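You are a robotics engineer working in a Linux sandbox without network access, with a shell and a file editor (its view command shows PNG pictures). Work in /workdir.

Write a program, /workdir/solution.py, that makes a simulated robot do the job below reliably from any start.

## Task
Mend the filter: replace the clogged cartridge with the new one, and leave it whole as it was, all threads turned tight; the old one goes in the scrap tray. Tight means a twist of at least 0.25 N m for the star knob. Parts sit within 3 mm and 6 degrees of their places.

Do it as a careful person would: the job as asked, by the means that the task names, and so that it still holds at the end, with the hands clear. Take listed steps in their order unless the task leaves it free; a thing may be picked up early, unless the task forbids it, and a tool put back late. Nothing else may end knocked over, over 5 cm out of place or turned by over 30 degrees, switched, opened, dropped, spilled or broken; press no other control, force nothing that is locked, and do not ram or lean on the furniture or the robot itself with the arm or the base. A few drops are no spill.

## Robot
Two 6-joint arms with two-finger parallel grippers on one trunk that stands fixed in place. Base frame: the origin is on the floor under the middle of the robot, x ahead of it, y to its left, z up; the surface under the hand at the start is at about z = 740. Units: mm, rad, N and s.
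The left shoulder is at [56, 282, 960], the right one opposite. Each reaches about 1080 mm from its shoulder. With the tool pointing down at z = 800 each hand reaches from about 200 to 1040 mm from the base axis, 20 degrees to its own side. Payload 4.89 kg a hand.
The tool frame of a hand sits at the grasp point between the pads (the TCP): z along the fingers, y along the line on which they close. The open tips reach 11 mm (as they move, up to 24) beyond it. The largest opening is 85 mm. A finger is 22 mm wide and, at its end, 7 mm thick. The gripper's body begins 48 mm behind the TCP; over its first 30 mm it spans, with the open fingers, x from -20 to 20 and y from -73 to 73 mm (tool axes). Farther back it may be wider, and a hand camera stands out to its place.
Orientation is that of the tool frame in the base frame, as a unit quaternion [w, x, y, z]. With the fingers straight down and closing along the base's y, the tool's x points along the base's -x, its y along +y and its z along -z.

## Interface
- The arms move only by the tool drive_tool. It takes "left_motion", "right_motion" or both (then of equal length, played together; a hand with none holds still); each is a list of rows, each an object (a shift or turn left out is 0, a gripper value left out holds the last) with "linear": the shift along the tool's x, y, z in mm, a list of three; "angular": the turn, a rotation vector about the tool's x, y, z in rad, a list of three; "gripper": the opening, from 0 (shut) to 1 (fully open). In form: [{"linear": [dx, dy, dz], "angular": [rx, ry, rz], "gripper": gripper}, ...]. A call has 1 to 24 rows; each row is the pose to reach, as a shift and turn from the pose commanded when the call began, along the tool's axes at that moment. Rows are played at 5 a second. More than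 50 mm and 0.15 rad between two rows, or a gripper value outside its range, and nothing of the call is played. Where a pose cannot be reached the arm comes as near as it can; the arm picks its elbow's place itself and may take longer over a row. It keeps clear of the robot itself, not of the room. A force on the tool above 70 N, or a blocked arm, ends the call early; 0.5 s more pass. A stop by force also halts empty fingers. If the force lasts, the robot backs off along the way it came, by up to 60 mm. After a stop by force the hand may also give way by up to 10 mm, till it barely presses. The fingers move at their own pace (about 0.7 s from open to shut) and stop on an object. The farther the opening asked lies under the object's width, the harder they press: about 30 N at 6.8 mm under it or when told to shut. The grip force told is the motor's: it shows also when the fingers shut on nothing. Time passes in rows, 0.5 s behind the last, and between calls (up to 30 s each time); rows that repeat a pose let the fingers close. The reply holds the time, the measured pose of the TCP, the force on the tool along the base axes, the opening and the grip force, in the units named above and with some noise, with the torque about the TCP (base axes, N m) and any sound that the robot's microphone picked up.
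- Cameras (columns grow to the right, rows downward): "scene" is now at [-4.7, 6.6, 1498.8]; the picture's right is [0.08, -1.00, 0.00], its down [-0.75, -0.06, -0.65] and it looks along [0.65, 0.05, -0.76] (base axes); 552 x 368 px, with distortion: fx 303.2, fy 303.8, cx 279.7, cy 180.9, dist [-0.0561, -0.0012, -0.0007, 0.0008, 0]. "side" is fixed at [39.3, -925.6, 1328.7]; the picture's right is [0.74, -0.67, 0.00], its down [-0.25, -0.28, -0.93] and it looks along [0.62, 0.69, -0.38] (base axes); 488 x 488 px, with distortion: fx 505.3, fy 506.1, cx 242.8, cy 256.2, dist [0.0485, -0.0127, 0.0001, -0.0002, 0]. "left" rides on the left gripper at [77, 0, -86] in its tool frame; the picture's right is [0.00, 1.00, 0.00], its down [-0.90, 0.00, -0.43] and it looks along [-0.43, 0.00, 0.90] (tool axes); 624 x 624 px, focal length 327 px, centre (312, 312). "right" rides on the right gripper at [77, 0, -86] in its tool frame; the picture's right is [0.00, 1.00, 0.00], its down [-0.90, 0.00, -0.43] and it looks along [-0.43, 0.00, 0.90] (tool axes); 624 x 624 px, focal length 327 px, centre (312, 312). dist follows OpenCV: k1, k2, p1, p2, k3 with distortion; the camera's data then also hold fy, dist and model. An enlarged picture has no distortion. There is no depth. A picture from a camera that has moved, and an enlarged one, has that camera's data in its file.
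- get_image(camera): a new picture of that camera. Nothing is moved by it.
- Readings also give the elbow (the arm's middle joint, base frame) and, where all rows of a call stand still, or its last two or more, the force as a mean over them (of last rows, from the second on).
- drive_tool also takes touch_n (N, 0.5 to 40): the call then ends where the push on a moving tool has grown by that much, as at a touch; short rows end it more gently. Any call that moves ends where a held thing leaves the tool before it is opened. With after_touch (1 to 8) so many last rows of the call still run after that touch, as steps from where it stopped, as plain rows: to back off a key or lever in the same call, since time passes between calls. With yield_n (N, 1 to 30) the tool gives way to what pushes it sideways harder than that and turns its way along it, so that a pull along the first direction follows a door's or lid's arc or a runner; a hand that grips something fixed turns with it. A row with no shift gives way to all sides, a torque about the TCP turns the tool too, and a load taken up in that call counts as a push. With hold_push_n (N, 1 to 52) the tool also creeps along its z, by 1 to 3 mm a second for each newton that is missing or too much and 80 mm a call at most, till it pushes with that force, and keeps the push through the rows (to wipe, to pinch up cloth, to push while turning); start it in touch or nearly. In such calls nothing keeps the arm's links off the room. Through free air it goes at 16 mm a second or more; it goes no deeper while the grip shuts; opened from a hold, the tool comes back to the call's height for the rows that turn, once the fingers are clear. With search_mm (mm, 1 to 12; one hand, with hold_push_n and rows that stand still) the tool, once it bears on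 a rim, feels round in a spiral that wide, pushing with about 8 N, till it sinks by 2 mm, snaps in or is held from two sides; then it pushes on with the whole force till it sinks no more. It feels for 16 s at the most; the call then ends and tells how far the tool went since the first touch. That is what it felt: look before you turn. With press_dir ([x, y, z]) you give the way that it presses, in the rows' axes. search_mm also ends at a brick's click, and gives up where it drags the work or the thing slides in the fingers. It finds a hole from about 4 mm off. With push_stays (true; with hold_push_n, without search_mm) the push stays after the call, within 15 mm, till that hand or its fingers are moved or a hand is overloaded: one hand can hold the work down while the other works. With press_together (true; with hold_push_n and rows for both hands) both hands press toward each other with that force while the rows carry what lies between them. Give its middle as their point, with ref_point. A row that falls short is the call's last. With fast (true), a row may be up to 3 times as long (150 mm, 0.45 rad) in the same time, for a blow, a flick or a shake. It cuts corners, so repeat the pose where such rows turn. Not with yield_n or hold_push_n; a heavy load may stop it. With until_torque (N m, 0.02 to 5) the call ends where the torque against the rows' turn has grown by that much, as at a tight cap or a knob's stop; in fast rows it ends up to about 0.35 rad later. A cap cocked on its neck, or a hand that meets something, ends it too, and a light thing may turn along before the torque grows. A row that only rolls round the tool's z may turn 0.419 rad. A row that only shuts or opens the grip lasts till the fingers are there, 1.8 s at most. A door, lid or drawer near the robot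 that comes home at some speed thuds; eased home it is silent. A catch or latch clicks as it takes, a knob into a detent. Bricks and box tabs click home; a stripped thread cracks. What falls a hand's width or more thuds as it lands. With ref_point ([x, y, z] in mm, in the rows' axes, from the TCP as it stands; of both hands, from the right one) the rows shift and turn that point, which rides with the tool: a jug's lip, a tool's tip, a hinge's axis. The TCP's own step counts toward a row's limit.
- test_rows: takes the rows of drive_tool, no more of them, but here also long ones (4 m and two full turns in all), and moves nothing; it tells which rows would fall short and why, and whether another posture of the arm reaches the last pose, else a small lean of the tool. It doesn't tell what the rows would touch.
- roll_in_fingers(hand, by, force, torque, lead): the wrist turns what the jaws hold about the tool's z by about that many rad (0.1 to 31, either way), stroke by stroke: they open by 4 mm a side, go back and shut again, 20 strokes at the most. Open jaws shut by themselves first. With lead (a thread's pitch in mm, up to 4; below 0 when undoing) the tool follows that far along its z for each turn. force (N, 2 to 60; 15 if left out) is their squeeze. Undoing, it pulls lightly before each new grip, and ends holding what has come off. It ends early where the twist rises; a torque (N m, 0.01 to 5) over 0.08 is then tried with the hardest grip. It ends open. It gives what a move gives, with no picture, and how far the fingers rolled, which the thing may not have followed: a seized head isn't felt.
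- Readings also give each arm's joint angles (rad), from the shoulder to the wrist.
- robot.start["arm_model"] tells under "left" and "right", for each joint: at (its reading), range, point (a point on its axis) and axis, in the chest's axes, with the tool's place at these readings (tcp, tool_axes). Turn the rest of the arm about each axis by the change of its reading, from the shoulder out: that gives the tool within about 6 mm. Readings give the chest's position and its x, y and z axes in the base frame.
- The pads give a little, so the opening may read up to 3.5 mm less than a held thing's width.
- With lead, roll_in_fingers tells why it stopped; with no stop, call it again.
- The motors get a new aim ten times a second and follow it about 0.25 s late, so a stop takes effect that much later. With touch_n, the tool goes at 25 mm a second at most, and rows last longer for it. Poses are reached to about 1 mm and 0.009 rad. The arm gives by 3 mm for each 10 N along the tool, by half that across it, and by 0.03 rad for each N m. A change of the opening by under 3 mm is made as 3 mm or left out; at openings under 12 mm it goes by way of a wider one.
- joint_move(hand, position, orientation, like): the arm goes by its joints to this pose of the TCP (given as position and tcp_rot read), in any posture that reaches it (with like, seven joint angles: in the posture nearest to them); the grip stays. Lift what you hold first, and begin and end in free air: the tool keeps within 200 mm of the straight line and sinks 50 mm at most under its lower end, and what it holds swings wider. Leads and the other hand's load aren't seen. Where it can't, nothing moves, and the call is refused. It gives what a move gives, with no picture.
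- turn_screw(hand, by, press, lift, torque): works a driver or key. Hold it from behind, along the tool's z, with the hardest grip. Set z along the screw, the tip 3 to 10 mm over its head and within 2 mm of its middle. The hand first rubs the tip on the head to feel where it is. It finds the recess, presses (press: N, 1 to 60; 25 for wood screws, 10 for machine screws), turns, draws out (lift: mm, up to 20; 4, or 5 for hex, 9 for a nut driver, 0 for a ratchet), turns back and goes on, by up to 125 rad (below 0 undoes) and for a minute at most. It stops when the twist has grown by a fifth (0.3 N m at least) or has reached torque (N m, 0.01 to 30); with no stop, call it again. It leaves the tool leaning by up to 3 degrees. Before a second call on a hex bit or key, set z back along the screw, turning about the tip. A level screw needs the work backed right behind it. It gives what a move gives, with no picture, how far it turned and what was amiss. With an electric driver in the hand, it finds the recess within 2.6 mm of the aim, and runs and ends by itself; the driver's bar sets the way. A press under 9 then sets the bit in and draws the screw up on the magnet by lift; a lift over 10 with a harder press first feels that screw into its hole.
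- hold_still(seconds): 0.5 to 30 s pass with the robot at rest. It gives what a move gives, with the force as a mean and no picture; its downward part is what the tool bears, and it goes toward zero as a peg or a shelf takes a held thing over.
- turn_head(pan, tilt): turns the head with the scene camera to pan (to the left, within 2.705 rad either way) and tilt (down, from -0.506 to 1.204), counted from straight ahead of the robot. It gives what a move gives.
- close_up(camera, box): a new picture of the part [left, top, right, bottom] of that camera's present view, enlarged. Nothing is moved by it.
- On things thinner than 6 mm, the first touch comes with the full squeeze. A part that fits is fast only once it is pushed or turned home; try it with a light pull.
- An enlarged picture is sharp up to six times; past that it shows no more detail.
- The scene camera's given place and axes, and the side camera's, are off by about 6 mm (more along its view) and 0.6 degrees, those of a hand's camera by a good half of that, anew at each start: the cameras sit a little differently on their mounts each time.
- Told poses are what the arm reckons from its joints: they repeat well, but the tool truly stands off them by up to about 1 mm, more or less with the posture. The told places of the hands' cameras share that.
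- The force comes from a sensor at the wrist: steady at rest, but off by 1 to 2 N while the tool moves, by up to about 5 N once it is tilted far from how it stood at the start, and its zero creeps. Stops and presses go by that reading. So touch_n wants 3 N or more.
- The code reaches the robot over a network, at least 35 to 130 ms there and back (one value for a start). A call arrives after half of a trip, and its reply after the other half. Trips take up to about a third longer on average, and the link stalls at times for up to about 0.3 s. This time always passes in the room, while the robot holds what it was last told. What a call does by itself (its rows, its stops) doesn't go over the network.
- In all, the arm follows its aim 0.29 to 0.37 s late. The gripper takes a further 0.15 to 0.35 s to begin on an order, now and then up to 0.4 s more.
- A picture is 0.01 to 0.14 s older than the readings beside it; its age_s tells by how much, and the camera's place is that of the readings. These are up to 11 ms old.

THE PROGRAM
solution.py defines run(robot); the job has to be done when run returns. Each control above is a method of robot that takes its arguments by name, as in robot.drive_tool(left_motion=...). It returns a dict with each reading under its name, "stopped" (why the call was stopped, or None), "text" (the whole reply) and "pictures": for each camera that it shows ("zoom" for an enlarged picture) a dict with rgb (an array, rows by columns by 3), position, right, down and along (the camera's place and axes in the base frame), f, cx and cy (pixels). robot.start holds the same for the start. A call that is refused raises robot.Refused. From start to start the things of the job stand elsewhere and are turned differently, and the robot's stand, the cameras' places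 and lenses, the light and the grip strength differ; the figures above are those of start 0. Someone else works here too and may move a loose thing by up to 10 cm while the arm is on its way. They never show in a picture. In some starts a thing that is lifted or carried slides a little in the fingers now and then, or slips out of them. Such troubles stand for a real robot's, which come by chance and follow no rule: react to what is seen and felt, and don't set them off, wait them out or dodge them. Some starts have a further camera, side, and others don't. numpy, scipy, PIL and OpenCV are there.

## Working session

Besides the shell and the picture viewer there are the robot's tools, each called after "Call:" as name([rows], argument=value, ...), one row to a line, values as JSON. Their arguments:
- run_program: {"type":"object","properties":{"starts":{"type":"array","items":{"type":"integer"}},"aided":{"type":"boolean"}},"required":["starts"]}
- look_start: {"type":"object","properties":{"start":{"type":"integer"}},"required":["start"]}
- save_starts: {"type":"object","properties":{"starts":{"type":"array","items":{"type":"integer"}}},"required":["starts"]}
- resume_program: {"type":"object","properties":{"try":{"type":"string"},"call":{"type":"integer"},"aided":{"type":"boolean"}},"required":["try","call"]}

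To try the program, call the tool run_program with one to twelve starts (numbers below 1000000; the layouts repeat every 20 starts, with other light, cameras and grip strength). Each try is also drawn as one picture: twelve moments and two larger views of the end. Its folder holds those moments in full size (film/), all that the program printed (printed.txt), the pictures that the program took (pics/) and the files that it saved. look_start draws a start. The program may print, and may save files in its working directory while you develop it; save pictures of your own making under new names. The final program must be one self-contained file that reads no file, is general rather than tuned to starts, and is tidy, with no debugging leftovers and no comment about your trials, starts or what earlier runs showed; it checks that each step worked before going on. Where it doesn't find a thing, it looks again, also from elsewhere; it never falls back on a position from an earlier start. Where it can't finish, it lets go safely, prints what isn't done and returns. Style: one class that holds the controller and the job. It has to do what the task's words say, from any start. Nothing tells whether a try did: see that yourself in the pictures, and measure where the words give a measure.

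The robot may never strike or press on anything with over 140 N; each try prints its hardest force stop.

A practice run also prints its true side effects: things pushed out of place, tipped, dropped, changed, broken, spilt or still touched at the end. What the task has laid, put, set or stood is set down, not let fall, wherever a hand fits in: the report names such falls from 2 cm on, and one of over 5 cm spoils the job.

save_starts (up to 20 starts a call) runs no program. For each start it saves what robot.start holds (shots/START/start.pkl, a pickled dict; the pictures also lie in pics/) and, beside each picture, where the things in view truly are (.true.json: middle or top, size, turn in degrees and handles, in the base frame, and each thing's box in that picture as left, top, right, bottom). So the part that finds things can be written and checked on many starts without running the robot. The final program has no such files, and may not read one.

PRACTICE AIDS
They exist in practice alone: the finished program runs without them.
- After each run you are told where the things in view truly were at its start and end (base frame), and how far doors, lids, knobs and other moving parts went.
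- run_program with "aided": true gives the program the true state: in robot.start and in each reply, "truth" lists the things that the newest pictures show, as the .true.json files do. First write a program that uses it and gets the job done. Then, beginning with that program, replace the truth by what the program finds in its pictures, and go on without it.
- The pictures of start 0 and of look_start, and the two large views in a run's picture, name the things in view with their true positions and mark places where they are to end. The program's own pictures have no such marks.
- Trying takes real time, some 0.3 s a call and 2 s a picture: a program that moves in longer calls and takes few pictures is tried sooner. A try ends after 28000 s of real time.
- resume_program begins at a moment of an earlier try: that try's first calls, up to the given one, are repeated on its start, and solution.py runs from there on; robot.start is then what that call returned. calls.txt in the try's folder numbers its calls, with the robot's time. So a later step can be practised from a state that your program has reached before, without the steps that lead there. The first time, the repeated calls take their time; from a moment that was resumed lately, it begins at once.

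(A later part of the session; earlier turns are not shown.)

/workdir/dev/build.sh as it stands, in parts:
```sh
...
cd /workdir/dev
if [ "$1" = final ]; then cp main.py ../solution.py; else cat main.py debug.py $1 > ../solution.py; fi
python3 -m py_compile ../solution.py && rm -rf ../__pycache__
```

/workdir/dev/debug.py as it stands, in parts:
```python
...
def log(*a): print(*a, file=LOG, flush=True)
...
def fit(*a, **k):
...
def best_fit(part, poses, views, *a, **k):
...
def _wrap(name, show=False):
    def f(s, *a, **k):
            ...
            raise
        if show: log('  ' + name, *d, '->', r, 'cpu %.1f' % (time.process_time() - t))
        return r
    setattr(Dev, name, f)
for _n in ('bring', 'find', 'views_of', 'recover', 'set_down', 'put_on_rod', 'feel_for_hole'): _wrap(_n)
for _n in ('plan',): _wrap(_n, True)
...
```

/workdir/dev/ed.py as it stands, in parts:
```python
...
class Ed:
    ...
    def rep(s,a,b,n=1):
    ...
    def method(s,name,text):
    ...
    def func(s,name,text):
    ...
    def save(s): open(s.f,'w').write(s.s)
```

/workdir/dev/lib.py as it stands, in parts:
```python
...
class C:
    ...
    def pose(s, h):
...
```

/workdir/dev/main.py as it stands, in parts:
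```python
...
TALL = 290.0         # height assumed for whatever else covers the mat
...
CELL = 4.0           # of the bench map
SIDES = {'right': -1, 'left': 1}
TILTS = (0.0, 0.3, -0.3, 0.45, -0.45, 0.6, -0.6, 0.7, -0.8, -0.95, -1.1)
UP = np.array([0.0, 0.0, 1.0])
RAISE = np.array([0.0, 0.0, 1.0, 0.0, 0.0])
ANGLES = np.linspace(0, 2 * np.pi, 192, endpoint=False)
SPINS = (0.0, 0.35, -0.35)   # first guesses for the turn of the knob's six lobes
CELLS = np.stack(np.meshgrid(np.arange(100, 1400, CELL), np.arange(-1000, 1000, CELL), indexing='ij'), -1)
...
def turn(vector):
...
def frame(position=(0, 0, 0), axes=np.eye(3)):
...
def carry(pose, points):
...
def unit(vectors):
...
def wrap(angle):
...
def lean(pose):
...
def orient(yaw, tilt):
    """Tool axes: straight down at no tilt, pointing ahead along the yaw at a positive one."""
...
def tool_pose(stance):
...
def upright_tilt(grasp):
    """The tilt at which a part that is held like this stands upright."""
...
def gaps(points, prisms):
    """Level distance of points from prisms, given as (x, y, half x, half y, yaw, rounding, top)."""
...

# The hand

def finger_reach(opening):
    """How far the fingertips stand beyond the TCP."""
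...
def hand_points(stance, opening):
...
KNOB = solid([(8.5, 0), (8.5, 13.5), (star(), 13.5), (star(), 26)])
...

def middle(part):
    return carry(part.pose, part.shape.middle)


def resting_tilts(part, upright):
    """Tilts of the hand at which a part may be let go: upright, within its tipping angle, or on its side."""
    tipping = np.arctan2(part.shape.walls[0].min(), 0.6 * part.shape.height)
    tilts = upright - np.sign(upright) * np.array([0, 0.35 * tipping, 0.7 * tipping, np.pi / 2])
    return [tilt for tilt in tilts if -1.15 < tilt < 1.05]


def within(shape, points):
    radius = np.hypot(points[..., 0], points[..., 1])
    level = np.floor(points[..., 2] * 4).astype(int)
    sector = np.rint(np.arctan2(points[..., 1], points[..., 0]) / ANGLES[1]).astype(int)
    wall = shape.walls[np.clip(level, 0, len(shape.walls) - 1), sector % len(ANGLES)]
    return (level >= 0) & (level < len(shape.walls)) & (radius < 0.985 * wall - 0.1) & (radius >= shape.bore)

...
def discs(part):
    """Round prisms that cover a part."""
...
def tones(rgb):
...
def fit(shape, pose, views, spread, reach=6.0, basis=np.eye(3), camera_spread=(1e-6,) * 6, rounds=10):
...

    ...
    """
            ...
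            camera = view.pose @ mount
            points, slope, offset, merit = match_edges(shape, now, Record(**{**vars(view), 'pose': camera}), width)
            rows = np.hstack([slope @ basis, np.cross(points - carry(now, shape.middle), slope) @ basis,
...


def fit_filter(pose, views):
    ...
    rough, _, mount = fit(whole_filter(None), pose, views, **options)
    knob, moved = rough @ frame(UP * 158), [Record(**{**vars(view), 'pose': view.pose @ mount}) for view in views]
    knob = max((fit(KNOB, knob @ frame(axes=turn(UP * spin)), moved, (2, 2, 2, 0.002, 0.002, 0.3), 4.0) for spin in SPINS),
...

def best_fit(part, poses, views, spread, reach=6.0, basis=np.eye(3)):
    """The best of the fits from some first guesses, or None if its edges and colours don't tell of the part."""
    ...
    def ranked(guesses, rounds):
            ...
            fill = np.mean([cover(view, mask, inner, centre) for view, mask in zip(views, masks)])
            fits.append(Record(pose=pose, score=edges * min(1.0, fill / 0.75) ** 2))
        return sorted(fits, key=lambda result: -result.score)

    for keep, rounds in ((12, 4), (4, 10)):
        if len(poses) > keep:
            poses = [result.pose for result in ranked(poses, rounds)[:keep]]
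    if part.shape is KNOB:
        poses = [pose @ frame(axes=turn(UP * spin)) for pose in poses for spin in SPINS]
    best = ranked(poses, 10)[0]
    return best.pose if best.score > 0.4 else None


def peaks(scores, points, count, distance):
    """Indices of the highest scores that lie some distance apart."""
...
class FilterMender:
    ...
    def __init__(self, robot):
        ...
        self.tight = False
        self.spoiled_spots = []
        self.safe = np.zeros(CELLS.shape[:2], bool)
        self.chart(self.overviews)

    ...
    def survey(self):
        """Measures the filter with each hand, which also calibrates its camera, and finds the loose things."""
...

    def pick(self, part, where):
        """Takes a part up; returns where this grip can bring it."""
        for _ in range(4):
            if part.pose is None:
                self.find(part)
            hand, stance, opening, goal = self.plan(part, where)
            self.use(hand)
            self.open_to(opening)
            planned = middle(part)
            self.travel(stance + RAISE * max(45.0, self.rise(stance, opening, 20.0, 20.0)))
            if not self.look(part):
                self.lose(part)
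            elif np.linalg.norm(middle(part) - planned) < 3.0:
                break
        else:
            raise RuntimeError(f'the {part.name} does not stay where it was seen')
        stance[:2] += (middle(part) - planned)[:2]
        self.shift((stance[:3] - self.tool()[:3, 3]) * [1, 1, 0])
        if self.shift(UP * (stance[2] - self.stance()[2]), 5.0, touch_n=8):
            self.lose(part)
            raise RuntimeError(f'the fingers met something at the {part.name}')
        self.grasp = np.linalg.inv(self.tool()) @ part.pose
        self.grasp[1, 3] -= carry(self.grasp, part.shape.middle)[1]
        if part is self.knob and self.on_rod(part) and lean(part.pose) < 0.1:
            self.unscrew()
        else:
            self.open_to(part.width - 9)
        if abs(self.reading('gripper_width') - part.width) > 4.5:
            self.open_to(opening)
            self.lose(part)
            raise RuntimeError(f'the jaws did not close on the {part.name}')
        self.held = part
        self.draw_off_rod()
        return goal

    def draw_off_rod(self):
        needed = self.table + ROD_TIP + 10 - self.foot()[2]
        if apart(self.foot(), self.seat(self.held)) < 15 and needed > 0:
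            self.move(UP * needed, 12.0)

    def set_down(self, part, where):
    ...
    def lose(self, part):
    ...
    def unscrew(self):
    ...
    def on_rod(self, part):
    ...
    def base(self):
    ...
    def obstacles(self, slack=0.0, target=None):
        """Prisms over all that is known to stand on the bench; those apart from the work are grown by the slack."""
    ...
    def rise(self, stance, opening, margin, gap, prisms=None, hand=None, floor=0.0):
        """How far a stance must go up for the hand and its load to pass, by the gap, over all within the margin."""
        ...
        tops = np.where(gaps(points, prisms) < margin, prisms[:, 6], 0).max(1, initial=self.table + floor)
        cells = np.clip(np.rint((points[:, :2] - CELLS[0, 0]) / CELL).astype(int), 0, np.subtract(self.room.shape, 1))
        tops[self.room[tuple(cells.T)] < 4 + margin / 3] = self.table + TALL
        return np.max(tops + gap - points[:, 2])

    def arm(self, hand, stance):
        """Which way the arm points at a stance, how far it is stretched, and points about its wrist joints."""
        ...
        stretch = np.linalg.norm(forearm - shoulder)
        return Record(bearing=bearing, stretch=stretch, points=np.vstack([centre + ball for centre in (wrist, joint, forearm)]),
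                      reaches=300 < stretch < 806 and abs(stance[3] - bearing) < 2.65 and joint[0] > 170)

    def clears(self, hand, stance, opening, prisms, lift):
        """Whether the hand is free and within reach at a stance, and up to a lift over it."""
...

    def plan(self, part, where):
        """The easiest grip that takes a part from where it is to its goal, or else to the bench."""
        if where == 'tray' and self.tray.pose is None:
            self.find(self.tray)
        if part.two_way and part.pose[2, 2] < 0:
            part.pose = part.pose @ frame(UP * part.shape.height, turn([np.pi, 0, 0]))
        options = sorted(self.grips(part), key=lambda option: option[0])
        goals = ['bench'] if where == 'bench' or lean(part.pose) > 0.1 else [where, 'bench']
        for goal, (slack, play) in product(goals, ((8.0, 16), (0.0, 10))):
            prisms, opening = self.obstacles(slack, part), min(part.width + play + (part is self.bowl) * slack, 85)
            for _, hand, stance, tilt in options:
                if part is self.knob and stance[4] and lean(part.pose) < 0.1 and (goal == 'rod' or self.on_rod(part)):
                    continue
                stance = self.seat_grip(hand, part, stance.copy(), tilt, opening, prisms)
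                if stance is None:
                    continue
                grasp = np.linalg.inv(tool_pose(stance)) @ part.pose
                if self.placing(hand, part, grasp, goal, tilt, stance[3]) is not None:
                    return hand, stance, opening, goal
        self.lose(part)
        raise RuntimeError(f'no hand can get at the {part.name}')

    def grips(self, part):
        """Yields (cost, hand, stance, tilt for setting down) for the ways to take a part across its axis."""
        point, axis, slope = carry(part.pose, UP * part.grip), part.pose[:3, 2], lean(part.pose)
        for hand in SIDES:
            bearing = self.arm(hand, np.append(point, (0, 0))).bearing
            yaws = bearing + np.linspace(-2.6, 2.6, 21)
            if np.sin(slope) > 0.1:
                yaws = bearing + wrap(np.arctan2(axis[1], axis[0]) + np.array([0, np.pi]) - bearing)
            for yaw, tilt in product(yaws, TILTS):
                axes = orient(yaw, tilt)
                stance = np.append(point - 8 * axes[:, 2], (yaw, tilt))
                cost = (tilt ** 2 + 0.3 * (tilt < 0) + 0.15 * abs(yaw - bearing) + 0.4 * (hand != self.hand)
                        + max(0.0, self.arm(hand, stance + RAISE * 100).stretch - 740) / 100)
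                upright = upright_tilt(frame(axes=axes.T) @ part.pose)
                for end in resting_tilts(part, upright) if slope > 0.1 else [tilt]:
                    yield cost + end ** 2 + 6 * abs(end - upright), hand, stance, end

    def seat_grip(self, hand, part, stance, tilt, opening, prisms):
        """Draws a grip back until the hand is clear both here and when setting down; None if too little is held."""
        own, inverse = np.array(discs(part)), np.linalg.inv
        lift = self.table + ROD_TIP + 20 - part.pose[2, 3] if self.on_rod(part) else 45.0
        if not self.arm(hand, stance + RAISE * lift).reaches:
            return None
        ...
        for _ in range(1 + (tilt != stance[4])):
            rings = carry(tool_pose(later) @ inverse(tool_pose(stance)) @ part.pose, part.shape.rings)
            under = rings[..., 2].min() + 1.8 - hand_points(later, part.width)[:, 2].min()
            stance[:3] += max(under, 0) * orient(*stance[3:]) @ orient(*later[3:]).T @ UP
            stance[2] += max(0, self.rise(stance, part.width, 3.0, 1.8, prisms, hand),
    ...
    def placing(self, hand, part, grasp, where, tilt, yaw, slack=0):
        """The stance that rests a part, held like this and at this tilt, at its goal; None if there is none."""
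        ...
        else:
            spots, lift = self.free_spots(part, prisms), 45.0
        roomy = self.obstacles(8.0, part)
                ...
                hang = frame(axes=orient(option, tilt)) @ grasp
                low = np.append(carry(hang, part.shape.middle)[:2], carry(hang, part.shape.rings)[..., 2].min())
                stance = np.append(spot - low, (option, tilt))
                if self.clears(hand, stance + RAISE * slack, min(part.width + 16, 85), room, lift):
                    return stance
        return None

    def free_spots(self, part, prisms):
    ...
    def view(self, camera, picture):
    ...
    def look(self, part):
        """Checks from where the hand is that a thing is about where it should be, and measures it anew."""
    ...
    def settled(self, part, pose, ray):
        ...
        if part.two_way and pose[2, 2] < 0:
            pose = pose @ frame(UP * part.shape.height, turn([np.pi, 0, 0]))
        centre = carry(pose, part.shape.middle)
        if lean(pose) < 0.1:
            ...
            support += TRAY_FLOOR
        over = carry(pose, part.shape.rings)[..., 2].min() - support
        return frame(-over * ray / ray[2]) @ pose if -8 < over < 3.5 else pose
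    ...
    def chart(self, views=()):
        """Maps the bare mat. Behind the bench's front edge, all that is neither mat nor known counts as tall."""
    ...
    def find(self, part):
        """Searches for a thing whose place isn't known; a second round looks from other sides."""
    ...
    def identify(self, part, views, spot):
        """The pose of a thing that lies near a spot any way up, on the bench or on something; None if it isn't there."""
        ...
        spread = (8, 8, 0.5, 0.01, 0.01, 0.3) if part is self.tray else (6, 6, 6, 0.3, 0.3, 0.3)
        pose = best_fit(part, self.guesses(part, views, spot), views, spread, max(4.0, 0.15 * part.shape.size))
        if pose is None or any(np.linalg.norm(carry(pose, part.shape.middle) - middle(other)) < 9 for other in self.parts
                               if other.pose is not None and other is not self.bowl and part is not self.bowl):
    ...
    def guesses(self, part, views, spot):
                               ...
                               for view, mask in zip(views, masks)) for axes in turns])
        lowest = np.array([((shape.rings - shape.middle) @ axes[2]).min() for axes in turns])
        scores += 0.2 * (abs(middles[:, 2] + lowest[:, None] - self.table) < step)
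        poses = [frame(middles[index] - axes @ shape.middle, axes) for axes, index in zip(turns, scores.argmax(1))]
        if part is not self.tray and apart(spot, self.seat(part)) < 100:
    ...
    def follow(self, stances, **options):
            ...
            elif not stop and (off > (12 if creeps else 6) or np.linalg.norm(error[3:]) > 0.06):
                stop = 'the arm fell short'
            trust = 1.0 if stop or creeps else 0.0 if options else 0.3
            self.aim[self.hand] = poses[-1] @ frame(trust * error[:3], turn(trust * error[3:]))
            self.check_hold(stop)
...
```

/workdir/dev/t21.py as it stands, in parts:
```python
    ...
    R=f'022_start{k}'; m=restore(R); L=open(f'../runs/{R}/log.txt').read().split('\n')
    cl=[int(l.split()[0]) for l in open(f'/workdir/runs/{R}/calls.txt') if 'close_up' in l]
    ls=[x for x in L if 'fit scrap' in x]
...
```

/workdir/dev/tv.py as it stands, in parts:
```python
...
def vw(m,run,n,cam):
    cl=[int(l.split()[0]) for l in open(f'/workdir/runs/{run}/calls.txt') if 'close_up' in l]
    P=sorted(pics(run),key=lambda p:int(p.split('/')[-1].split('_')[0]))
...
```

```bash
cd /workdir/dev; cat >> tv.py <<'E'
def charted(run,upto=70):
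    """restore() plus the map from the wide pictures of the survey."""
    m=restore(run)
    for p in sorted(pics(run),key=lambda p:int(p.split('/')[-1].split('_')[0]))[:14]:
        v=load(p)
        if abs(v.focal-m.first['left']['f'])<25:
            v.tone=tones(v.rgb)-m.tint['left']; m.chart([v])
    return m
def lay(part,c,axis):
    axis=unit(np.array(axis,float)); A=Rotation.align_vectors([axis],[UP])[0].as_matrix(); part.pose=frame(np.array(c)-A@part.shape.middle,A)
E
cat > t22.py <<'E'
from tv import *
ims=[]
for R,ns,part,spot in (('023_start5',(127,129,132),'sleeve',(664,-196,751)),('023_start17',(105,107,110),'bowl',(748,-136,790))):
    m=charted(R); m.hand='right'; t=m.table=m.bases['right'][2,3]
    cl=[int(l.split()[0]) for l in open(f'/workdir/runs/{R}/calls.txt') if 'close_up' in l]; i=cl.index(ns[-1])
    V=[vw(m,R,n,'right') for n in cl[i-2:i+1]]; ims+=[cv2.resize(v.rgb,(500,500)) for v in V]
    if part=='sleeve':
        lay(m.knob,(645,-151,t+13),UP); lay(m.collar,(676,-279,t+4),UP); lay(m.bowl,(660,-7,t+53),UP); lay(m.new,(805,-36,t+29),UP)
    else:
        lay(m.knob,(644,-7,t+13),UP); lay(m.collar,(660,121,t+4),UP); lay(m.new,(716,-180,t+29),UP)
    p=getattr(m,part); p.pose=None; p.pose=m.identify(p,V,np.array(spot)); m.chart(); print(middle(p),p.pose[:3,2])
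    if p.two_way and p.pose[2,2]<0: p.pose=p.pose@frame(UP*p.shape.height,turn([np.pi,0,0]))
    prisms=m.obstacles(0,p)
    for c,hand,st,tilt in sorted(m.grips(p),key=lambda o:o[0]):
        if hand!='right' or st[4] not in (0,0.3,0.7,-0.8): continue
        s=m.seat_grip(hand,p,st.copy(),tilt,p.width+10,prisms)
        print('%.1f'%c,st,'%.2f'%tilt,m.arm(hand,st).reaches,'rise %.0f'%m.rise(st,p.width+10,3,1.8,prisms,hand),'own %.0f'%m.rise(st,p.width+10,3,1.8,np.array(discs(p)),hand),s)
tile(ims,3)
E
python3 t22.py
```

```text
[ 668.14 -198.38  752.57] [0.71 0.7  0.01]
1.6 [ 671.46 -195.12  758.68   -2.37    0.7 ] -0.86 True rise 76 own 9 None
1.6 [ 671.88 -194.71  758.14    0.78   -0.8 ] 0.76 True rise 95 own 9 None
2.8 [ 671.46 -195.12  758.68   -2.37    0.7 ] -0.60 True rise 76 own 9 None
2.9 [ 671.88 -194.71  758.14    0.78   -0.8 ] 0.50 True rise 95 own 9 None
3.0 [ 669.47 -197.07  760.21   -2.37    0.3 ] -1.00 True rise 25 own 8 None
4.1 [ 671.46 -195.12  758.68   -2.37    0.7 ] -0.34 True rise 76 own 9 None
4.2 [ 669.47 -197.07  760.21   -2.37    0.3 ] -0.74 True rise 25 own 8 None
4.2 [ 671.88 -194.71  758.14    0.78   -0.8 ] 0.24 True rise 95 own 9 None
4.3 [ 667.78 -198.73  760.56    0.78    0.  ] 1.04 True rise 22 own 6 None
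4.6 [ 667.78 -198.73  760.56   -2.37    0.  ] -1.04 True rise 22 own 6 None
9.5 [ 667.78 -198.73  760.56    0.78    0.  ] -0.01 True rise 22 own 6 None
9.7 [ 666.09 -200.38  760.21    0.78    0.3 ] 0.29 True rise 18 own 8 None
9.8 [ 667.78 -198.73  760.56   -2.37    0.  ] 0.01 True rise 22 own 6 None
10.0 [ 669.47 -197.07  760.21   -2.37    0.3 ] 0.31 True rise 25 own 8 None
10.5 [ 664.1  -202.33  758.68    0.78    0.7 ] 0.69 True rise 18 own 9 None
10.8 [ 671.46 -195.12  758.68   -2.37    0.7 ] 0.71 True rise 76 own 9 None
11.1 [ 671.88 -194.71  758.14    0.78   -0.8 ] -0.81 True rise 95 own 9 None
11.4 [ 663.68 -202.74  758.14   -2.37   -0.8 ] -0.79 True rise 18 own 9 None
[ 768.09 -136.7   771.7 ] [-0.99  0.14 -0.03]
1.4 [ 738.24 -132.46  777.03   -0.14    0.7 ] -0.90 True rise 42 own -5 None
2.0 [ 737.66 -132.38  776.48    3.     -0.8 ] 0.80 False rise 43 own -8 None
2.0 [ 738.24 -132.46  777.03   -0.14    0.7 ] -0.75 True rise 42 own -5 None
2.4 [ 741.   -132.86  778.55   -0.14    0.3 ] -1.15 True rise 40 own -16 None
2.7 [ 737.66 -132.38  776.48    3.     -0.8 ] 0.65 False rise 43 own -8 None
2.7 [ 738.24 -132.46  777.03   -0.14    0.7 ] -0.59 True rise 42 own -5 None
3.0 [ 741.   -132.86  778.55   -0.14    0.3 ] -0.99 True rise 40 own -16 None
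3.5 [ 737.66 -132.38  776.48    3.     -0.8 ] 0.49 False rise 43 own -8 None
9.5 [ 743.35 -133.19  778.91   -0.14    0.  ] -0.03 True rise 37 own -21 None
9.6 [ 741.   -132.86  778.55   -0.14    0.3 ] 0.27 True rise 40 own -16 None
9.8 [ 743.35 -133.19  778.91    3.      0.  ] 0.03 False rise 37 own -21 None
10.0 [ 745.69 -133.52  778.55    3.      0.3 ] 0.33 False rise 214 own 214 None
10.4 [ 738.24 -132.46  777.03   -0.14    0.7 ] 0.67 True rise 42 own -5 None
11.4 [ 737.66 -132.38  776.48    3.     -0.8 ] -0.77 False rise 43 own -8 None
11.6 [ 748.45 -133.91  777.03    3.      0.7 ] 0.73 False rise 268 own 268 None
12.0 [ 749.03 -133.99  776.48   -0.14   -0.8 ] -0.83 False rise 217 own 217 None
```

View /workdir/pics/m.png

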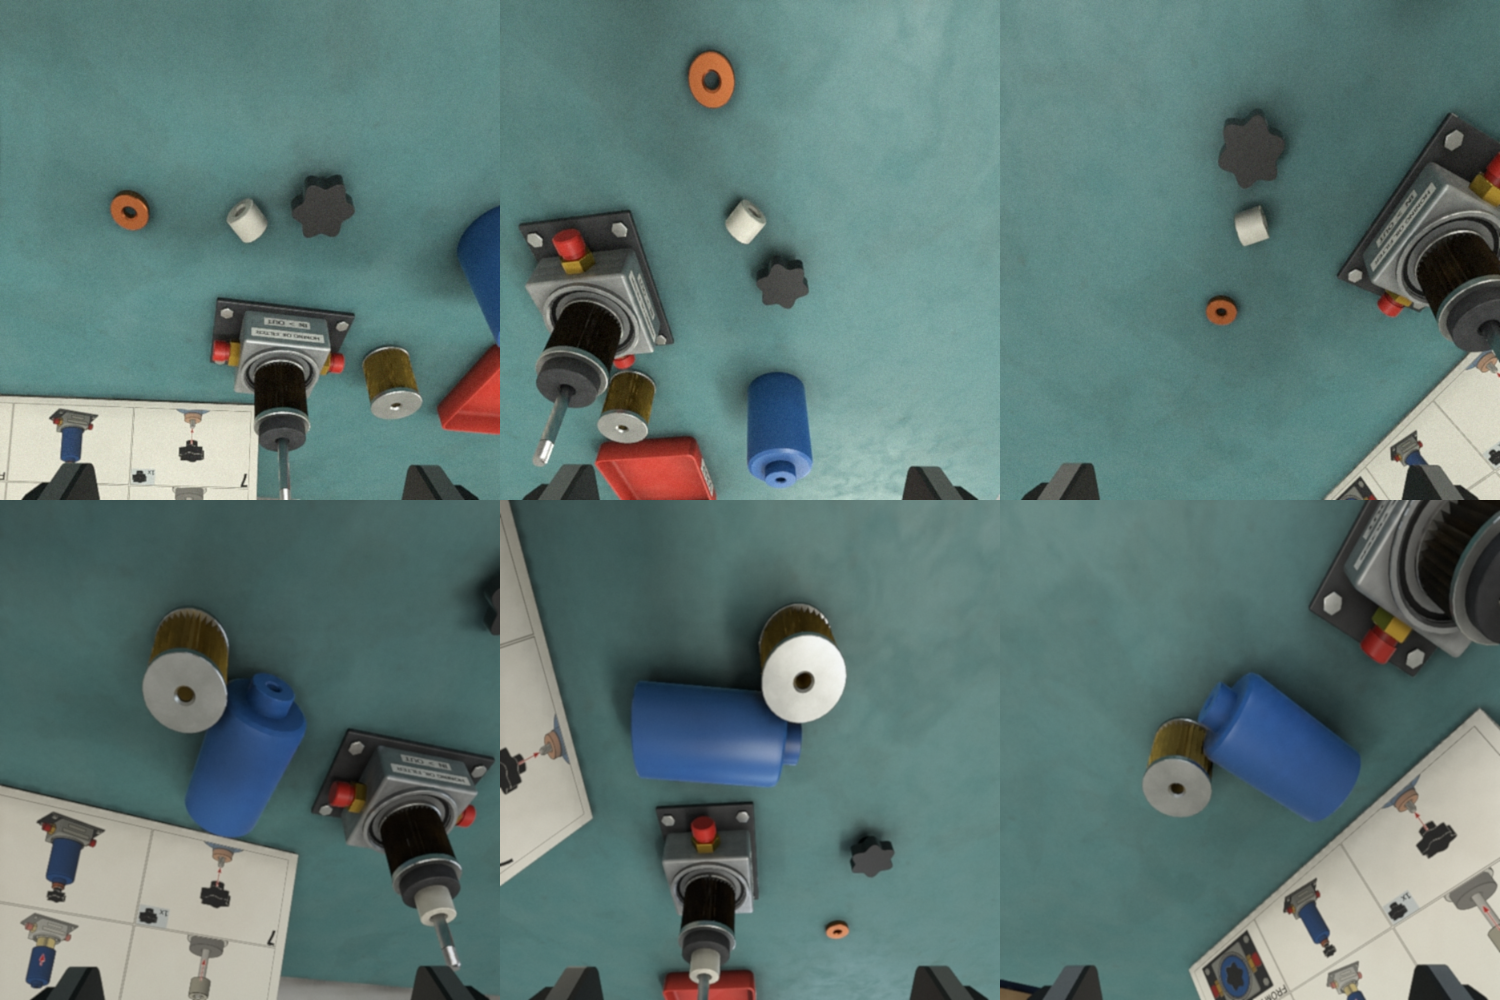

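```bash
cd /workdir/dev; python3 - <<'E'
from ed import Ed
e=Ed()
e.func('middle','''
def middle(part):
    return carry(part.pose, part.shape.middle)


def posed(item, pose):
    """A copy of a thing or a view at another pose."""
    return Record(**{**vars(item), 'pose': pose})


def flipped(part, pose):
    return pose @ frame(UP * part.shape.height, turn([np.pi, 0, 0]))


def lowest(shape, pose):
    return carry(pose, shape.rings)[..., 2].min()
''')
e.rep("Record(**{**vars(view), 'pose': camera})","posed(view, camera)")
e.rep("[Record(**{**vars(view), 'pose': view.pose @ mount}) for view in views]","[posed(view, view.pose @ mount) for view in views]")
e.rep("def best_fit(part, poses, views, spread, reach=6.0, basis=np.eye(3)):","def best_fit(part, poses, views, spread, reach=6.0, basis=np.eye(3), floor=0.0):")
e.rep("score=edges * min(1.0, fill / 0.75) ** 2))","score=edges * min(1.0, fill / 0.75) ** 2 * (lowest(part.shape, pose) > floor)))")
e.rep("""    for keep, rounds in ((12, 4), (4, 10)):
        if len(poses) > keep:
            poses = [result.pose for result in ranked(poses, rounds)[:keep]]
    if part.shape is KNOB:
        poses = [pose @ frame(axes=turn(UP * spin)) for pose in poses for spin in SPINS]
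""","""    if part.shape is KNOB:
        poses = [pose @ frame(axes=turn(UP * spin)) for pose in poses for spin in SPINS]
    for keep, rounds in ((16, 4), (6, 10)):
        if len(poses) > keep:
            poses = [result.pose for result in ranked(poses, rounds)[:keep]]
""")
e.rep("""        pose = best_fit(part, self.guesses(part, views, spot), views, spread, max(4.0, 0.15 * part.shape.size))
""","""        reach = max(4.0, 0.15 * part.shape.size)
        pose = best_fit(part, self.guesses(part, views, spot), views, spread, reach, floor=self.table - 6)
""")
e.rep("""        lowest = np.array([((shape.rings - shape.middle) @ axes[2]).min() for axes in turns])
        scores += 0.2 * (abs(middles[:, 2] + lowest[:, None] - self.table) < step)
""","""        depths = np.array([lowest(shape, frame(-axes @ shape.middle, axes)) for axes in turns])
        over = middles[:, 2] + depths[:, None] - self.table
        scores += 0.2 * (abs(over) < step) - 2.0 * (over < -1.5 * step)
""")
e.rep("""            pose = pose @ frame(UP * part.shape.height, turn([np.pi, 0, 0]))
        centre""","""            pose = flipped(part, pose)
        centre""")
e.rep("over = carry(pose, part.shape.rings)[..., 2].min() - support","over = lowest(part.shape, pose) - support")
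e.method('plan','''
    def plan(self, part, where):
        """The easiest grip that takes a part from where it is to its goal, or else to the bench; None if there is none."""
        if where == 'tray' and self.tray.pose is None:
            self.find(self.tray)
        grips, standing = sorted(self.grips(part), key=lambda grip: grip.cost), lean(part.pose) < 0.1
        goals = [where, 'bench'] if standing and where != 'bench' else ['bench']
        for goal, (slack, play) in product(goals, ((8.0, 16), (0.0, 10))):
            prisms, opening = self.obstacles(slack, part), min(part.width + play + (part is self.bowl) * slack, 85)
            threaded = part is self.knob and standing and (goal == 'rod' or self.on_rod(part))
            for grip in grips:
                stance = None if threaded and grip.stance[4] else self.seat_grip(grip, opening, prisms)
                if stance is None:
                    continue
                grasp = np.linalg.inv(tool_pose(stance)) @ grip.part.pose
                if self.placing(grip.hand, part, grasp, goal, grip.end, stance[3]) is not None:
                    part.pose = grip.part.pose
                    return Record(hand=grip.hand, stance=stance, opening=opening, goal=goal)
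        return None
''')
e.method('grips','''
    def grips(self, part):
        """Yields the ways to take a part across its axis, each with the tilt at which it would end, and a cost."""
        aslant = np.sin(lean(part.pose)) > 0.1
        ends = [part, posed(part, flipped(part, part.pose))] if aslant and part.two_way else [part]
        levels = np.arange(part.grip, part.band[0], -20) if aslant else [part.grip]
        for hand, way_up, level in product(SIDES, ends, levels):
            point, axis = carry(way_up.pose, UP * level), way_up.pose[:3, 2]
            bearing = self.arm(hand, np.append(point, (0, 0))).bearing
            yaws = bearing + np.linspace(-2.6, 2.6, 21)
            if aslant:
                yaws = bearing + wrap(np.arctan2(axis[1], axis[0]) + np.array([0, np.pi]) - bearing)
            for yaw, tilt in product(yaws, TILTS):
                axes = orient(yaw, tilt)
                stance = np.append(point - 8 * axes[:, 2], (yaw, tilt))
                cost = (tilt ** 2 + 0.3 * (tilt < 0) + 0.15 * abs(yaw - bearing) + 0.4 * (hand != self.hand)
                        + max(0.0, self.arm(hand, stance + RAISE * 100).stretch - 740) / 100 + (part.grip - level) / 50)
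                upright = upright_tilt(frame(axes=axes.T) @ way_up.pose)
                for end in resting_tilts(part, upright) if lean(part.pose) > 0.1 else [tilt]:
                    yield Record(hand=hand, part=way_up, stance=stance, end=end, stands=abs(end - upright) < 0.1,
                                 cost=cost + end ** 2 + 6 * abs(end - upright))
''')
e.rep("""    def seat_grip(self, hand, part, stance, tilt, opening, prisms):""","""    def seat_grip(self, grip, opening, prisms):""")
e.rep("""        own, inverse = np.array(discs(part)), np.linalg.inv
""","""        hand, part, stance, tilt = grip.hand, grip.part, grip.stance.copy(), grip.end
        own, inverse = np.array(discs(part)), np.linalg.inv
""")
e.rep("""            rings = carry(tool_pose(later) @ inverse(tool_pose(stance)) @ part.pose, part.shape.rings)
            under = rings[..., 2].min() + 1.8 - hand_points(later, part.width)[:, 2].min()
""","""            bench = lowest(part.shape, tool_pose(later) @ inverse(tool_pose(stance)) @ part.pose)
            under = bench + 1.8 - hand_points(later, part.width)[:, 2].min()
""")
e.rep("""                low = np.append(carry(hang, part.shape.middle)[:2], carry(hang, part.shape.rings)[..., 2].min())
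                stance = np.append(spot - low, (option, tilt))
                if self.clears(hand, stance + RAISE * slack, min(part.width + 16, 85), room, lift):
                    return stance
        return None
""","""                low = np.append(carry(hang, part.shape.middle)[:2], lowest(part.shape, hang))
                stance = np.append(spot - low, (option, tilt))
                if self.clears(hand, stance + RAISE * slack, min(part.width + 16, 85), room, lift):
                    if room is prisms or lean(hang) < 1.2 or self.can_stand(posed(part, frame(spot - low) @ hang), room):
                        return stance
        return None

    def can_stand(self, part, prisms):
        """Whether a part that lies like this can be stood up with one grip."""
        return any(grip.stands and self.seat_grip(grip, min(part.width + 16, 85), prisms) is not None
                   for grip in self.grips(part))
""")
e.method('pick','''
    def pick(self, part, where):
        """Takes a part up; returns where this grip can bring it."""
        plan = self.approach(part, where)
        if self.shift(UP * (plan.stance[2] - self.stance()[2]), 5.0, touch_n=8):
            self.lose(part)
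            raise RuntimeError(f'the fingers met something at the {part.name}')
        self.grasp = np.linalg.inv(self.tool()) @ part.pose
        self.grasp[1, 3] -= carry(self.grasp, part.shape.middle)[1]
        if part is self.knob and self.on_rod(part) and lean(part.pose) < 0.1:
            self.unscrew()
        else:
            self.open_to(part.width - 9)
        if abs(self.reading('gripper_width') - part.width) > 4.5:
            self.open_to(plan.opening)
            self.lose(part)
            raise RuntimeError(f'the jaws did not close on the {part.name}')
        self.held = part
        self.draw_off_rod()
        return plan.goal

    def approach(self, part, where):
        """Brings the open hand over a grip on a part, and sees from there that the part is still in its place."""
        for _ in range(8):
            if part.pose is None:
                self.find(part)
            plan = self.plan(part, where)
            if plan is None:
                self.work_free(part)
                continue
            self.use(plan.hand)
            self.open_to(plan.opening)
            planned = part.pose
            self.travel(plan.stance + RAISE * max(45.0, self.rise(plan.stance, plan.opening, 20.0, 20.0)))
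            if not self.look(part):
                self.lose(part)
                continue
            moved = middle(part) - carry(planned, part.shape.middle)
            if np.linalg.norm(moved) < 3.0:
                self.shift((plan.stance[:3] + moved - self.tool()[:3, 3]) * [1, 1, 0])
                if part.pose[:3, 2] @ planned[:3, 2] < 0:
                    part.pose = flipped(part, part.pose)
                return plan
        raise RuntimeError(f'the {part.name} cannot be taken up')

    def work_free(self, part):
        """Presses lightly on a part that is hemmed in, and rolls or slides it toward more room."""
        rim, prisms = carry(part.pose, part.shape.rings).reshape(-1, 3), self.obstacles(0.0, part)
        top = rim[rim[:, 2] > rim[:, 2].max() - 1].mean(0)
        ways = ANGLES[::24]
        if lean(part.pose) > 0.1:
            ways = np.arctan2(part.pose[1, 2], part.pose[0, 2]) + np.array([-1, 1]) * np.pi / 2
        ends = top[:2] + 20 * np.column_stack([np.cos(ways), np.sin(ways)])
        best = np.argmax(self.space(ends, prisms) - 0.3 * np.linalg.norm(ends - self.base()[:2, 3] + (150, 0), axis=1))
        way = np.append(unit(ends[best] - top[:2]), 0)
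        hands = sorted(SIDES, key=lambda hand: hand != self.hand)
        for back, hand, yaw in product((7, 0, -5), hands, sorted(wrap(ways[best] + np.array([0, np.pi])), key=abs)):
            stance = np.append(top - back * way + UP * finger_reach(0), (yaw, 0.0))
            stroke = way * 2 * (back + 10)
            if not self.on_rod(part) and all(self.clears(hand, stance + np.append(step, (0, 0)), 0, prisms, 45.0)
                                             for step in (0 * stroke, stroke)):
                break
        else:
            self.lose(part)
            raise RuntimeError(f'no hand can get at the {part.name}')
        self.use(hand)
        self.open_to(0)
        self.travel(stance + RAISE * 25)
        if self.look(part) and self.shift(-UP * 42, 2.0, touch_n=3):
            self.shift(stroke, 2.0, hold_push_n=4)
        self.clear()
        self.lose(part)
''')
e.method('free_spots','''
    def space(self, points, prisms):
        """Level distance of points from the prisms and from all that is not bare mat."""
        return np.minimum(gaps(points, prisms).min(1), on_map(self.margin, points))

    def free_spots(self, part, prisms):
        """Places on the mat with room all round, those close in front of the filter first."""
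        cells, centre = CELLS[::4, ::4].reshape(-1, 2), self.base()[:2, 3]
        space = np.minimum(self.space(cells, np.vstack([prisms, *self.spoiled_spots])), on_map(self.margin, cells) - 40)
        merit = (1000 - np.linalg.norm(cells - centre, axis=1) - 0.6 * np.maximum(cells[:, 0] - centre[0] + 120, 0)
                 - 4 * np.maximum(part.shape.radius + 85 - space, 0)) * (space > part.shape.radius + 25)
        return [np.append(cells[index], self.table) for index in peaks(merit, cells, 6, 70.0)]
''')
e.rep("""        cells = np.clip(np.rint((points[:, :2] - CELLS[0, 0]) / CELL).astype(int), 0, np.subtract(self.room.shape, 1))
        tops[self.room[tuple(cells.T)] < 4 + margin / 3] = self.table + TALL
""","""        tops[on_map(self.room, points) < 4 + margin / 3] = self.table + TALL
""")
e.rep("""# The hand

""","""def on_map(layer, points):
    cells = np.clip(np.rint((points[:, :2] - CELLS[0, 0]) / CELL).astype(int), 0, np.subtract(layer.shape, 1))
    return layer[tuple(cells.T)]


# The hand

""")
e.rep("""        return Record(bearing=bearing, stretch=stretch, points=np.vstack([centre + ball for centre in (wrist, joint, forearm)]),
                      reaches=300 < stretch < 806 and abs(stance[3] - bearing) < 2.65 and joint[0] > 170)
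""","""        reaches = (300 < stretch < 806 and abs(stance[3] - bearing) < 2.65 and joint[0] > 170 and side * bearing > -0.8
                   and all(np.linalg.norm((stance - balked) * [1, 1, 0.2, 120, 200]) > 50 for balked in self.balked[hand]))
        points = np.vstack([centre + ball for centre in (wrist, joint, forearm)])
        return Record(bearing=bearing, stretch=stretch, reaches=reaches, points=points)
""")
e.rep("""                stop = 'the arm fell short'
""","""                stop = 'the arm fell short'
                self.balked[self.hand].append(stances[-1])
""")
e.rep("""        self.spoiled_spots = []
""","""        self.spoiled_spots = []
        self.balked = {hand: [] for hand in SIDES}
""")
e.save()
e=Ed('debug.py')
e.rep("'put_on_rod', 'feel_for_hole')","'put_on_rod', 'feel_for_hole', 'work_free')")
e.rep("if show: log('  ' + name, *d, '->', r,","if show: log('  ' + name, *d, '->', *(vars(r).values() if r else [None]),")
e.save()
E
python3 - <<'E'
import re
s=open('/workdir/dev/t22.py').read()
s=s[:s.index("    if p.two_way")]+"    import time; t0=time.time(); print(m.plan(p,'bench'),time.time()-t0)\n"
s+='''
for R,ns,hand,spot in (('023_start0',(79,86),'left',(584,-136,755)),('023_start14',(78,85,95),'left',(636,180,754)),('023_start0',(315,),'left',(1004,108,754))):
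  m=charted(R); m.hand=hand; m.table=m.bases[hand][2,3]
  for n in ns:
    cl=[int(l.split()[0]) for l in open(f'/workdir/runs/{R}/calls.txt') if 'close_up' in l]; i=cl.index(n)
    V=[vw(m,R,n,hand) for n in cl[i-2:i+1]]; p=m.knob; p.pose=None; t0=time.time(); p.pose=m.identify(p,V,np.array(spot))
    if p.pose is None: print('none'); continue
    print(middle(p),p.pose[:3,2],'%.2f'%fit(p.shape,p.pose,V,(1,1,1,.01,.01,.1),2)[1],round(time.time()-t0,1)); t0=time.time(); print(m.plan(p,'bench'),round(time.time()-t0,1))
'''
open('/workdir/dev/t22.py','w').write(s)
E
python3 t22.py
```

```text
[ 668.14 -198.38  752.57] [0.71 0.7  0.01]  File "<stdin>", line 106
    ""","""                low = np.append(carry(hang, part.shape.middle)[:2], lowest(part.shape, hang))
        ^^^^^^^^^^^^^^^^^^^^^^^^^^^^^^^^^^^^^^^^^^^^^^^^^^^^^^^^^^^^^^^^^^^^^^^^^^^^^^^^^^^^^^^^^^^^^^^^
SyntaxError: invalid syntax. Perhaps you forgot a comma?
Traceback (most recent call last):
  File "/workdir/dev/t22.py", line 12, in <module>
    import time; t0=time.time(); print(m.plan(p,'bench'),time.time()-t0)
                                       ~~~~~~^^^^^^^^^^^
  File "/workdir/dev/main.py", line 771, in plan
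    raise RuntimeError(f'no hand can get at the {part.name}')
RuntimeError: no hand can get at the spacer sleeve
```

```bash
ls -t /tmp/bash_jobs.$UID | head -3; ls /tmp/bash_jobs.$UID/$(ls -t /tmp/bash_jobs.$UID | sed -n 2p); grep -l "def can_stand" -r /tmp 2>/dev/null | head
```

```text
c3e086d5f6e3
c3e086d5f6e3
```

```bash
cd /workdir/dev; cat > p1.py <<'E'
from ed import Ed
e=Ed()
e.func('middle','''
def middle(part):
    return carry(part.pose, part.shape.middle)


def posed(item, pose):
    """A copy of a thing or a view at another pose."""
    return Record(**{**vars(item), 'pose': pose})


def flipped(part, pose):
    return pose @ frame(UP * part.shape.height, turn([np.pi, 0, 0]))


def lowest(shape, pose):
    return carry(pose, shape.rings)[..., 2].min()
''')
e.rep("Record(**{**vars(view), 'pose': camera})","posed(view, camera)")
e.rep("[Record(**{**vars(view), 'pose': view.pose @ mount}) for view in views]","[posed(view, view.pose @ mount) for view in views]")
e.rep("def best_fit(part, poses, views, spread, reach=6.0, basis=np.eye(3)):","def best_fit(part, poses, views, spread, reach=6.0, basis=np.eye(3), floor=0.0):")
e.rep("score=edges * min(1.0, fill / 0.75) ** 2))","score=edges * min(1.0, fill / 0.75) ** 2 * (lowest(part.shape, pose) > floor)))")
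e.rep('''    for keep, rounds in ((12, 4), (4, 10)):
        if len(poses) > keep:
            poses = [result.pose for result in ranked(poses, rounds)[:keep]]
    if part.shape is KNOB:
        poses = [pose @ frame(axes=turn(UP * spin)) for pose in poses for spin in SPINS]
''','''    if part.shape is KNOB:
        poses = [pose @ frame(axes=turn(UP * spin)) for pose in poses for spin in SPINS]
    for keep, rounds in ((16, 4), (6, 10)):
        if len(poses) > keep:
            poses = [result.pose for result in ranked(poses, rounds)[:keep]]
''')
e.rep('''        pose = best_fit(part, self.guesses(part, views, spot), views, spread, max(4.0, 0.15 * part.shape.size))
''','''        reach = max(4.0, 0.15 * part.shape.size)
        pose = best_fit(part, self.guesses(part, views, spot), views, spread, reach, floor=self.table - 6)
''')
e.rep('''        lowest = np.array([((shape.rings - shape.middle) @ axes[2]).min() for axes in turns])
        scores += 0.2 * (abs(middles[:, 2] + lowest[:, None] - self.table) < step)
''','''        depths = np.array([lowest(shape, frame(-axes @ shape.middle, axes)) for axes in turns])
        over = middles[:, 2] + depths[:, None] - self.table
        scores += 0.2 * (abs(over) < step) - 2.0 * (over < -1.5 * step)
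''')
e.rep('''            pose = pose @ frame(UP * part.shape.height, turn([np.pi, 0, 0]))
        centre''','''            pose = flipped(part, pose)
        centre''')
e.rep("over = carry(pose, part.shape.rings)[..., 2].min() - support","over = lowest(part.shape, pose) - support")
e.method('plan','''
    def plan(self, part, where):
        """The easiest grip that takes a part from where it is to its goal, or else to the bench; None if there is none."""
        if where == 'tray' and self.tray.pose is None:
            self.find(self.tray)
        grips, standing = sorted(self.grips(part), key=lambda grip: grip.cost), lean(part.pose) < 0.1
        goals = [where, 'bench'] if standing and where != 'bench' else ['bench']
        for goal, (slack, play) in product(goals, ((8.0, 16), (0.0, 10))):
            prisms, opening = self.obstacles(slack, part), min(part.width + play + (part is self.bowl) * slack, 85)
            threaded = part is self.knob and standing and (goal == 'rod' or self.on_rod(part))
            for grip in grips:
                stance = None if threaded and grip.stance[4] else self.seat_grip(grip, opening, prisms)
                if stance is None:
                    continue
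                grasp = np.linalg.inv(tool_pose(stance)) @ grip.part.pose
                if self.placing(grip.hand, part, grasp, goal, grip.end, stance[3]) is not None:
                    part.pose = grip.part.pose
                    return Record(hand=grip.hand, stance=stance, opening=opening, goal=goal)
        return None
''')
e.method('grips','''
    def grips(self, part):
        """Yields the ways to take a part across its axis, each with the tilt at which it would end, and a cost."""
        aslant = np.sin(lean(part.pose)) > 0.1
        ends = [part, posed(part, flipped(part, part.pose))] if aslant and part.two_way else [part]
        levels = np.arange(part.grip, part.band[0], -20) if aslant else [part.grip]
        for hand, way_up, level in product(SIDES, ends, levels):
            point, axis = carry(way_up.pose, UP * level), way_up.pose[:3, 2]
            bearing = self.arm(hand, np.append(point, (0, 0))).bearing
            yaws = bearing + np.linspace(-2.6, 2.6, 21)
            if aslant:
                yaws = bearing + wrap(np.arctan2(axis[1], axis[0]) + np.array([0, np.pi]) - bearing)
            for yaw, tilt in product(yaws, TILTS):
                axes = orient(yaw, tilt)
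                stance = np.append(point - 8 * axes[:, 2], (yaw, tilt))
                cost = (tilt ** 2 + 0.3 * (tilt < 0) + 0.15 * abs(yaw - bearing) + 0.4 * (hand != self.hand)
                        + max(0.0, self.arm(hand, stance + RAISE * 100).stretch - 740) / 100 + (part.grip - level) / 50)
                upright = upright_tilt(frame(axes=axes.T) @ way_up.pose)
                for end in resting_tilts(part, upright) if lean(part.pose) > 0.1 else [tilt]:
                    yield Record(hand=hand, part=way_up, stance=stance, end=end, stands=abs(end - upright) < 0.1,
                                 cost=cost + end ** 2 + 6 * abs(end - upright))
''')
e.rep('''    def seat_grip(self, hand, part, stance, tilt, opening, prisms):''','''    def seat_grip(self, grip, opening, prisms):''')
e.rep('''        own, inverse = np.array(discs(part)), np.linalg.inv
''','''        hand, part, stance, tilt = grip.hand, grip.part, grip.stance.copy(), grip.end
        own, inverse = np.array(discs(part)), np.linalg.inv
''')
e.rep('''            rings = carry(tool_pose(later) @ inverse(tool_pose(stance)) @ part.pose, part.shape.rings)
            under = rings[..., 2].min() + 1.8 - hand_points(later, part.width)[:, 2].min()
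''','''            bench = lowest(part.shape, tool_pose(later) @ inverse(tool_pose(stance)) @ part.pose)
            under = bench + 1.8 - hand_points(later, part.width)[:, 2].min()
''')
e.rep('''                low = np.append(carry(hang, part.shape.middle)[:2], carry(hang, part.shape.rings)[..., 2].min())
                stance = np.append(spot - low, (option, tilt))
                if self.clears(hand, stance + RAISE * slack, min(part.width + 16, 85), room, lift):
                    return stance
        return None
''','''                low = np.append(carry(hang, part.shape.middle)[:2], lowest(part.shape, hang))
                stance = np.append(spot - low, (option, tilt))
                if self.clears(hand, stance + RAISE * slack, min(part.width + 16, 85), room, lift):
                    if room is prisms or lean(hang) < 1.2 or self.can_stand(posed(part, frame(spot - low) @ hang), room):
                        return stance
        return None

    def can_stand(self, part, prisms):
        """Whether a part that lies like this can be stood up with one grip."""
        return any(grip.stands and self.seat_grip(grip, min(part.width + 16, 85), prisms) is not None
                   for grip in self.grips(part))
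''')
e.method('pick','''
    def pick(self, part, where):
        """Takes a part up; returns where this grip can bring it."""
        plan = self.approach(part, where)
        if self.shift(UP * (plan.stance[2] - self.stance()[2]), 5.0, touch_n=8):
            self.lose(part)
            raise RuntimeError(f'the fingers met something at the {part.name}')
        self.grasp = np.linalg.inv(self.tool()) @ part.pose
        self.grasp[1, 3] -= carry(self.grasp, part.shape.middle)[1]
        if part is self.knob and self.on_rod(part) and lean(part.pose) < 0.1:
            self.unscrew()
        else:
            self.open_to(part.width - 9)
        if abs(self.reading('gripper_width') - part.width) > 4.5:
            self.open_to(plan.opening)
            self.lose(part)
            raise RuntimeError(f'the jaws did not close on the {part.name}')
        self.held = part
        self.draw_off_rod()
        return plan.goal

    def approach(self, part, where):
        """Brings the open hand over a grip on a part, and sees from there that the part is still in its place."""
        for _ in range(8):
            if part.pose is None:
                self.find(part)
            plan = self.plan(part, where)
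            if plan is None:
                self.work_free(part)
                continue
            self.use(plan.hand)
            self.open_to(plan.opening)
            planned = part.pose
            self.travel(plan.stance + RAISE * max(45.0, self.rise(plan.stance, plan.opening, 20.0, 20.0)))
            if not self.look(part):
                self.lose(part)
                continue
            moved = middle(part) - carry(planned, part.shape.middle)
            if np.linalg.norm(moved) < 3.0:
                self.shift((plan.stance[:3] + moved - self.tool()[:3, 3]) * [1, 1, 0])
                if part.pose[:3, 2] @ planned[:3, 2] < 0:
                    part.pose = flipped(part, part.pose)
                return plan
        raise RuntimeError(f'the {part.name} cannot be taken up')

    def work_free(self, part):
        """Presses lightly on a part that is hemmed in, and rolls or slides it toward more room."""
        rim, prisms = carry(part.pose, part.shape.rings).reshape(-1, 3), self.obstacles(0.0, part)
        top = rim[rim[:, 2] > rim[:, 2].max() - 1].mean(0)
        ways = ANGLES[::24]
        if lean(part.pose) > 0.1:
            ways = np.arctan2(part.pose[1, 2], part.pose[0, 2]) + np.array([-1, 1]) * np.pi / 2
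        ends = top[:2] + 20 * np.column_stack([np.cos(ways), np.sin(ways)])
        best = np.argmax(self.space(ends, prisms) - 0.3 * np.linalg.norm(ends - self.base()[:2, 3] + (150, 0), axis=1))
        way = np.append(unit(ends[best] - top[:2]), 0)
        hands = sorted(SIDES, key=lambda hand: hand != self.hand)
        for back, hand, yaw in product((7, 0, -5), hands, sorted(wrap(ways[best] + np.array([0, np.pi])), key=abs)):
            stance = np.append(top - back * way + UP * finger_reach(0), (yaw, 0.0))
            stroke = way * 2 * (back + 10)
            if not self.on_rod(part) and all(self.clears(hand, stance + np.append(step, (0, 0)), 0, prisms, 45.0)
                                             for step in (0 * stroke, stroke)):
                break
        else:
            self.lose(part)
            raise RuntimeError(f'no hand can get at the {part.name}')
        self.use(hand)
        self.open_to(0)
        self.travel(stance + RAISE * 25)
        if self.shift(-UP * 42, 2.0, touch_n=3):
            self.shift(stroke, 2.0, hold_push_n=4)
        self.clear()
        self.lose(part)
''')
e.method('free_spots','''
    def space(self, points, prisms):
        """Level distance of points from the prisms and from all that is not bare mat."""
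        return np.minimum(gaps(points, prisms).min(1), on_map(self.margin, points))

    def free_spots(self, part, prisms):
        """Places on the mat with room all round, those close in front of the filter first."""
        cells, centre = CELLS[::4, ::4].reshape(-1, 2), self.base()[:2, 3]
        space = np.minimum(self.space(cells, np.vstack([prisms, *self.spoiled_spots])), on_map(self.margin, cells) - 40)
        merit = (1000 - np.linalg.norm(cells - centre, axis=1) - 0.6 * np.maximum(cells[:, 0] - centre[0] + 120, 0)
                 - 4 * np.maximum(part.shape.radius + 85 - space, 0)) * (space > part.shape.radius + 25)
        return [np.append(cells[index], self.table) for index in peaks(merit, cells, 6, 70.0)]
''')
e.rep('''        cells = np.clip(np.rint((points[:, :2] - CELLS[0, 0]) / CELL).astype(int), 0, np.subtract(self.room.shape, 1))
        tops[self.room[tuple(cells.T)] < 4 + margin / 3] = self.table + TALL
''','''        tops[on_map(self.room, points) < 4 + margin / 3] = self.table + TALL
''')
e.rep('''# The hand

''','''def on_map(layer, points):
    cells = np.clip(np.rint((points[:, :2] - CELLS[0, 0]) / CELL).astype(int), 0, np.subtract(layer.shape, 1))
    return layer[tuple(cells.T)]


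# The hand

''')
e.rep('''        return Record(bearing=bearing, stretch=stretch, points=np.vstack([centre + ball for centre in (wrist, joint, forearm)]),
                      reaches=300 < stretch < 806 and abs(stance[3] - bearing) < 2.65 and joint[0] > 170)
''','''        reaches = (300 < stretch < 806 and abs(stance[3] - bearing) < 2.65 and joint[0] > 170 and side * bearing > -0.8
                   and all(np.linalg.norm((stance - balked) * [1, 1, 0.2, 120, 200]) > 50 for balked in self.balked[hand]))
        points = np.vstack([centre + ball for centre in (wrist, joint, forearm)])
        return Record(bearing=bearing, stretch=stretch, reaches=reaches, points=points)
''')
e.rep('''                stop = 'the arm fell short'
''','''                stop = 'the arm fell short'
                self.balked[self.hand].append(stances[-1])
''')
e.rep('''        self.spoiled_spots = []
''','''        self.spoiled_spots = []
        self.balked = {hand: [] for hand in SIDES}
''')
e.save()
e=Ed('debug.py')
e.rep("'put_on_rod', 'feel_for_hole')","'put_on_rod', 'feel_for_hole', 'work_free')")
e.rep("if show: log('  ' + name, *d, '->', r,","if show: log('  ' + name, *d, '->', *(vars(r).values() if r else [None]),")
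e.save()
E
python3 p1.py && python3 t22.py
```

```text
[ 668.14 -198.38  752.57] [0.71 0.7  0.01]
namespace(hand='right', stance=array([ 656.61, -209.68,  768.63,    0.78,    0.7 ]), opening=np.float64(32.0), goal='bench') 2.4070589542388916
[ 768.09 -136.7   771.7 ] [-0.99  0.14 -0.03]
namespace(hand='right', stance=array([ 797.62, -140.88,  784.19,   -0.14,    0.7 ]), opening=np.float64(84.0), goal='bench') 0.39832139015197754
none
none
none
none
none
[998.47 109.3  756.84] [0.51 0.6  0.62] 0.66 6.9
None 0.0
```

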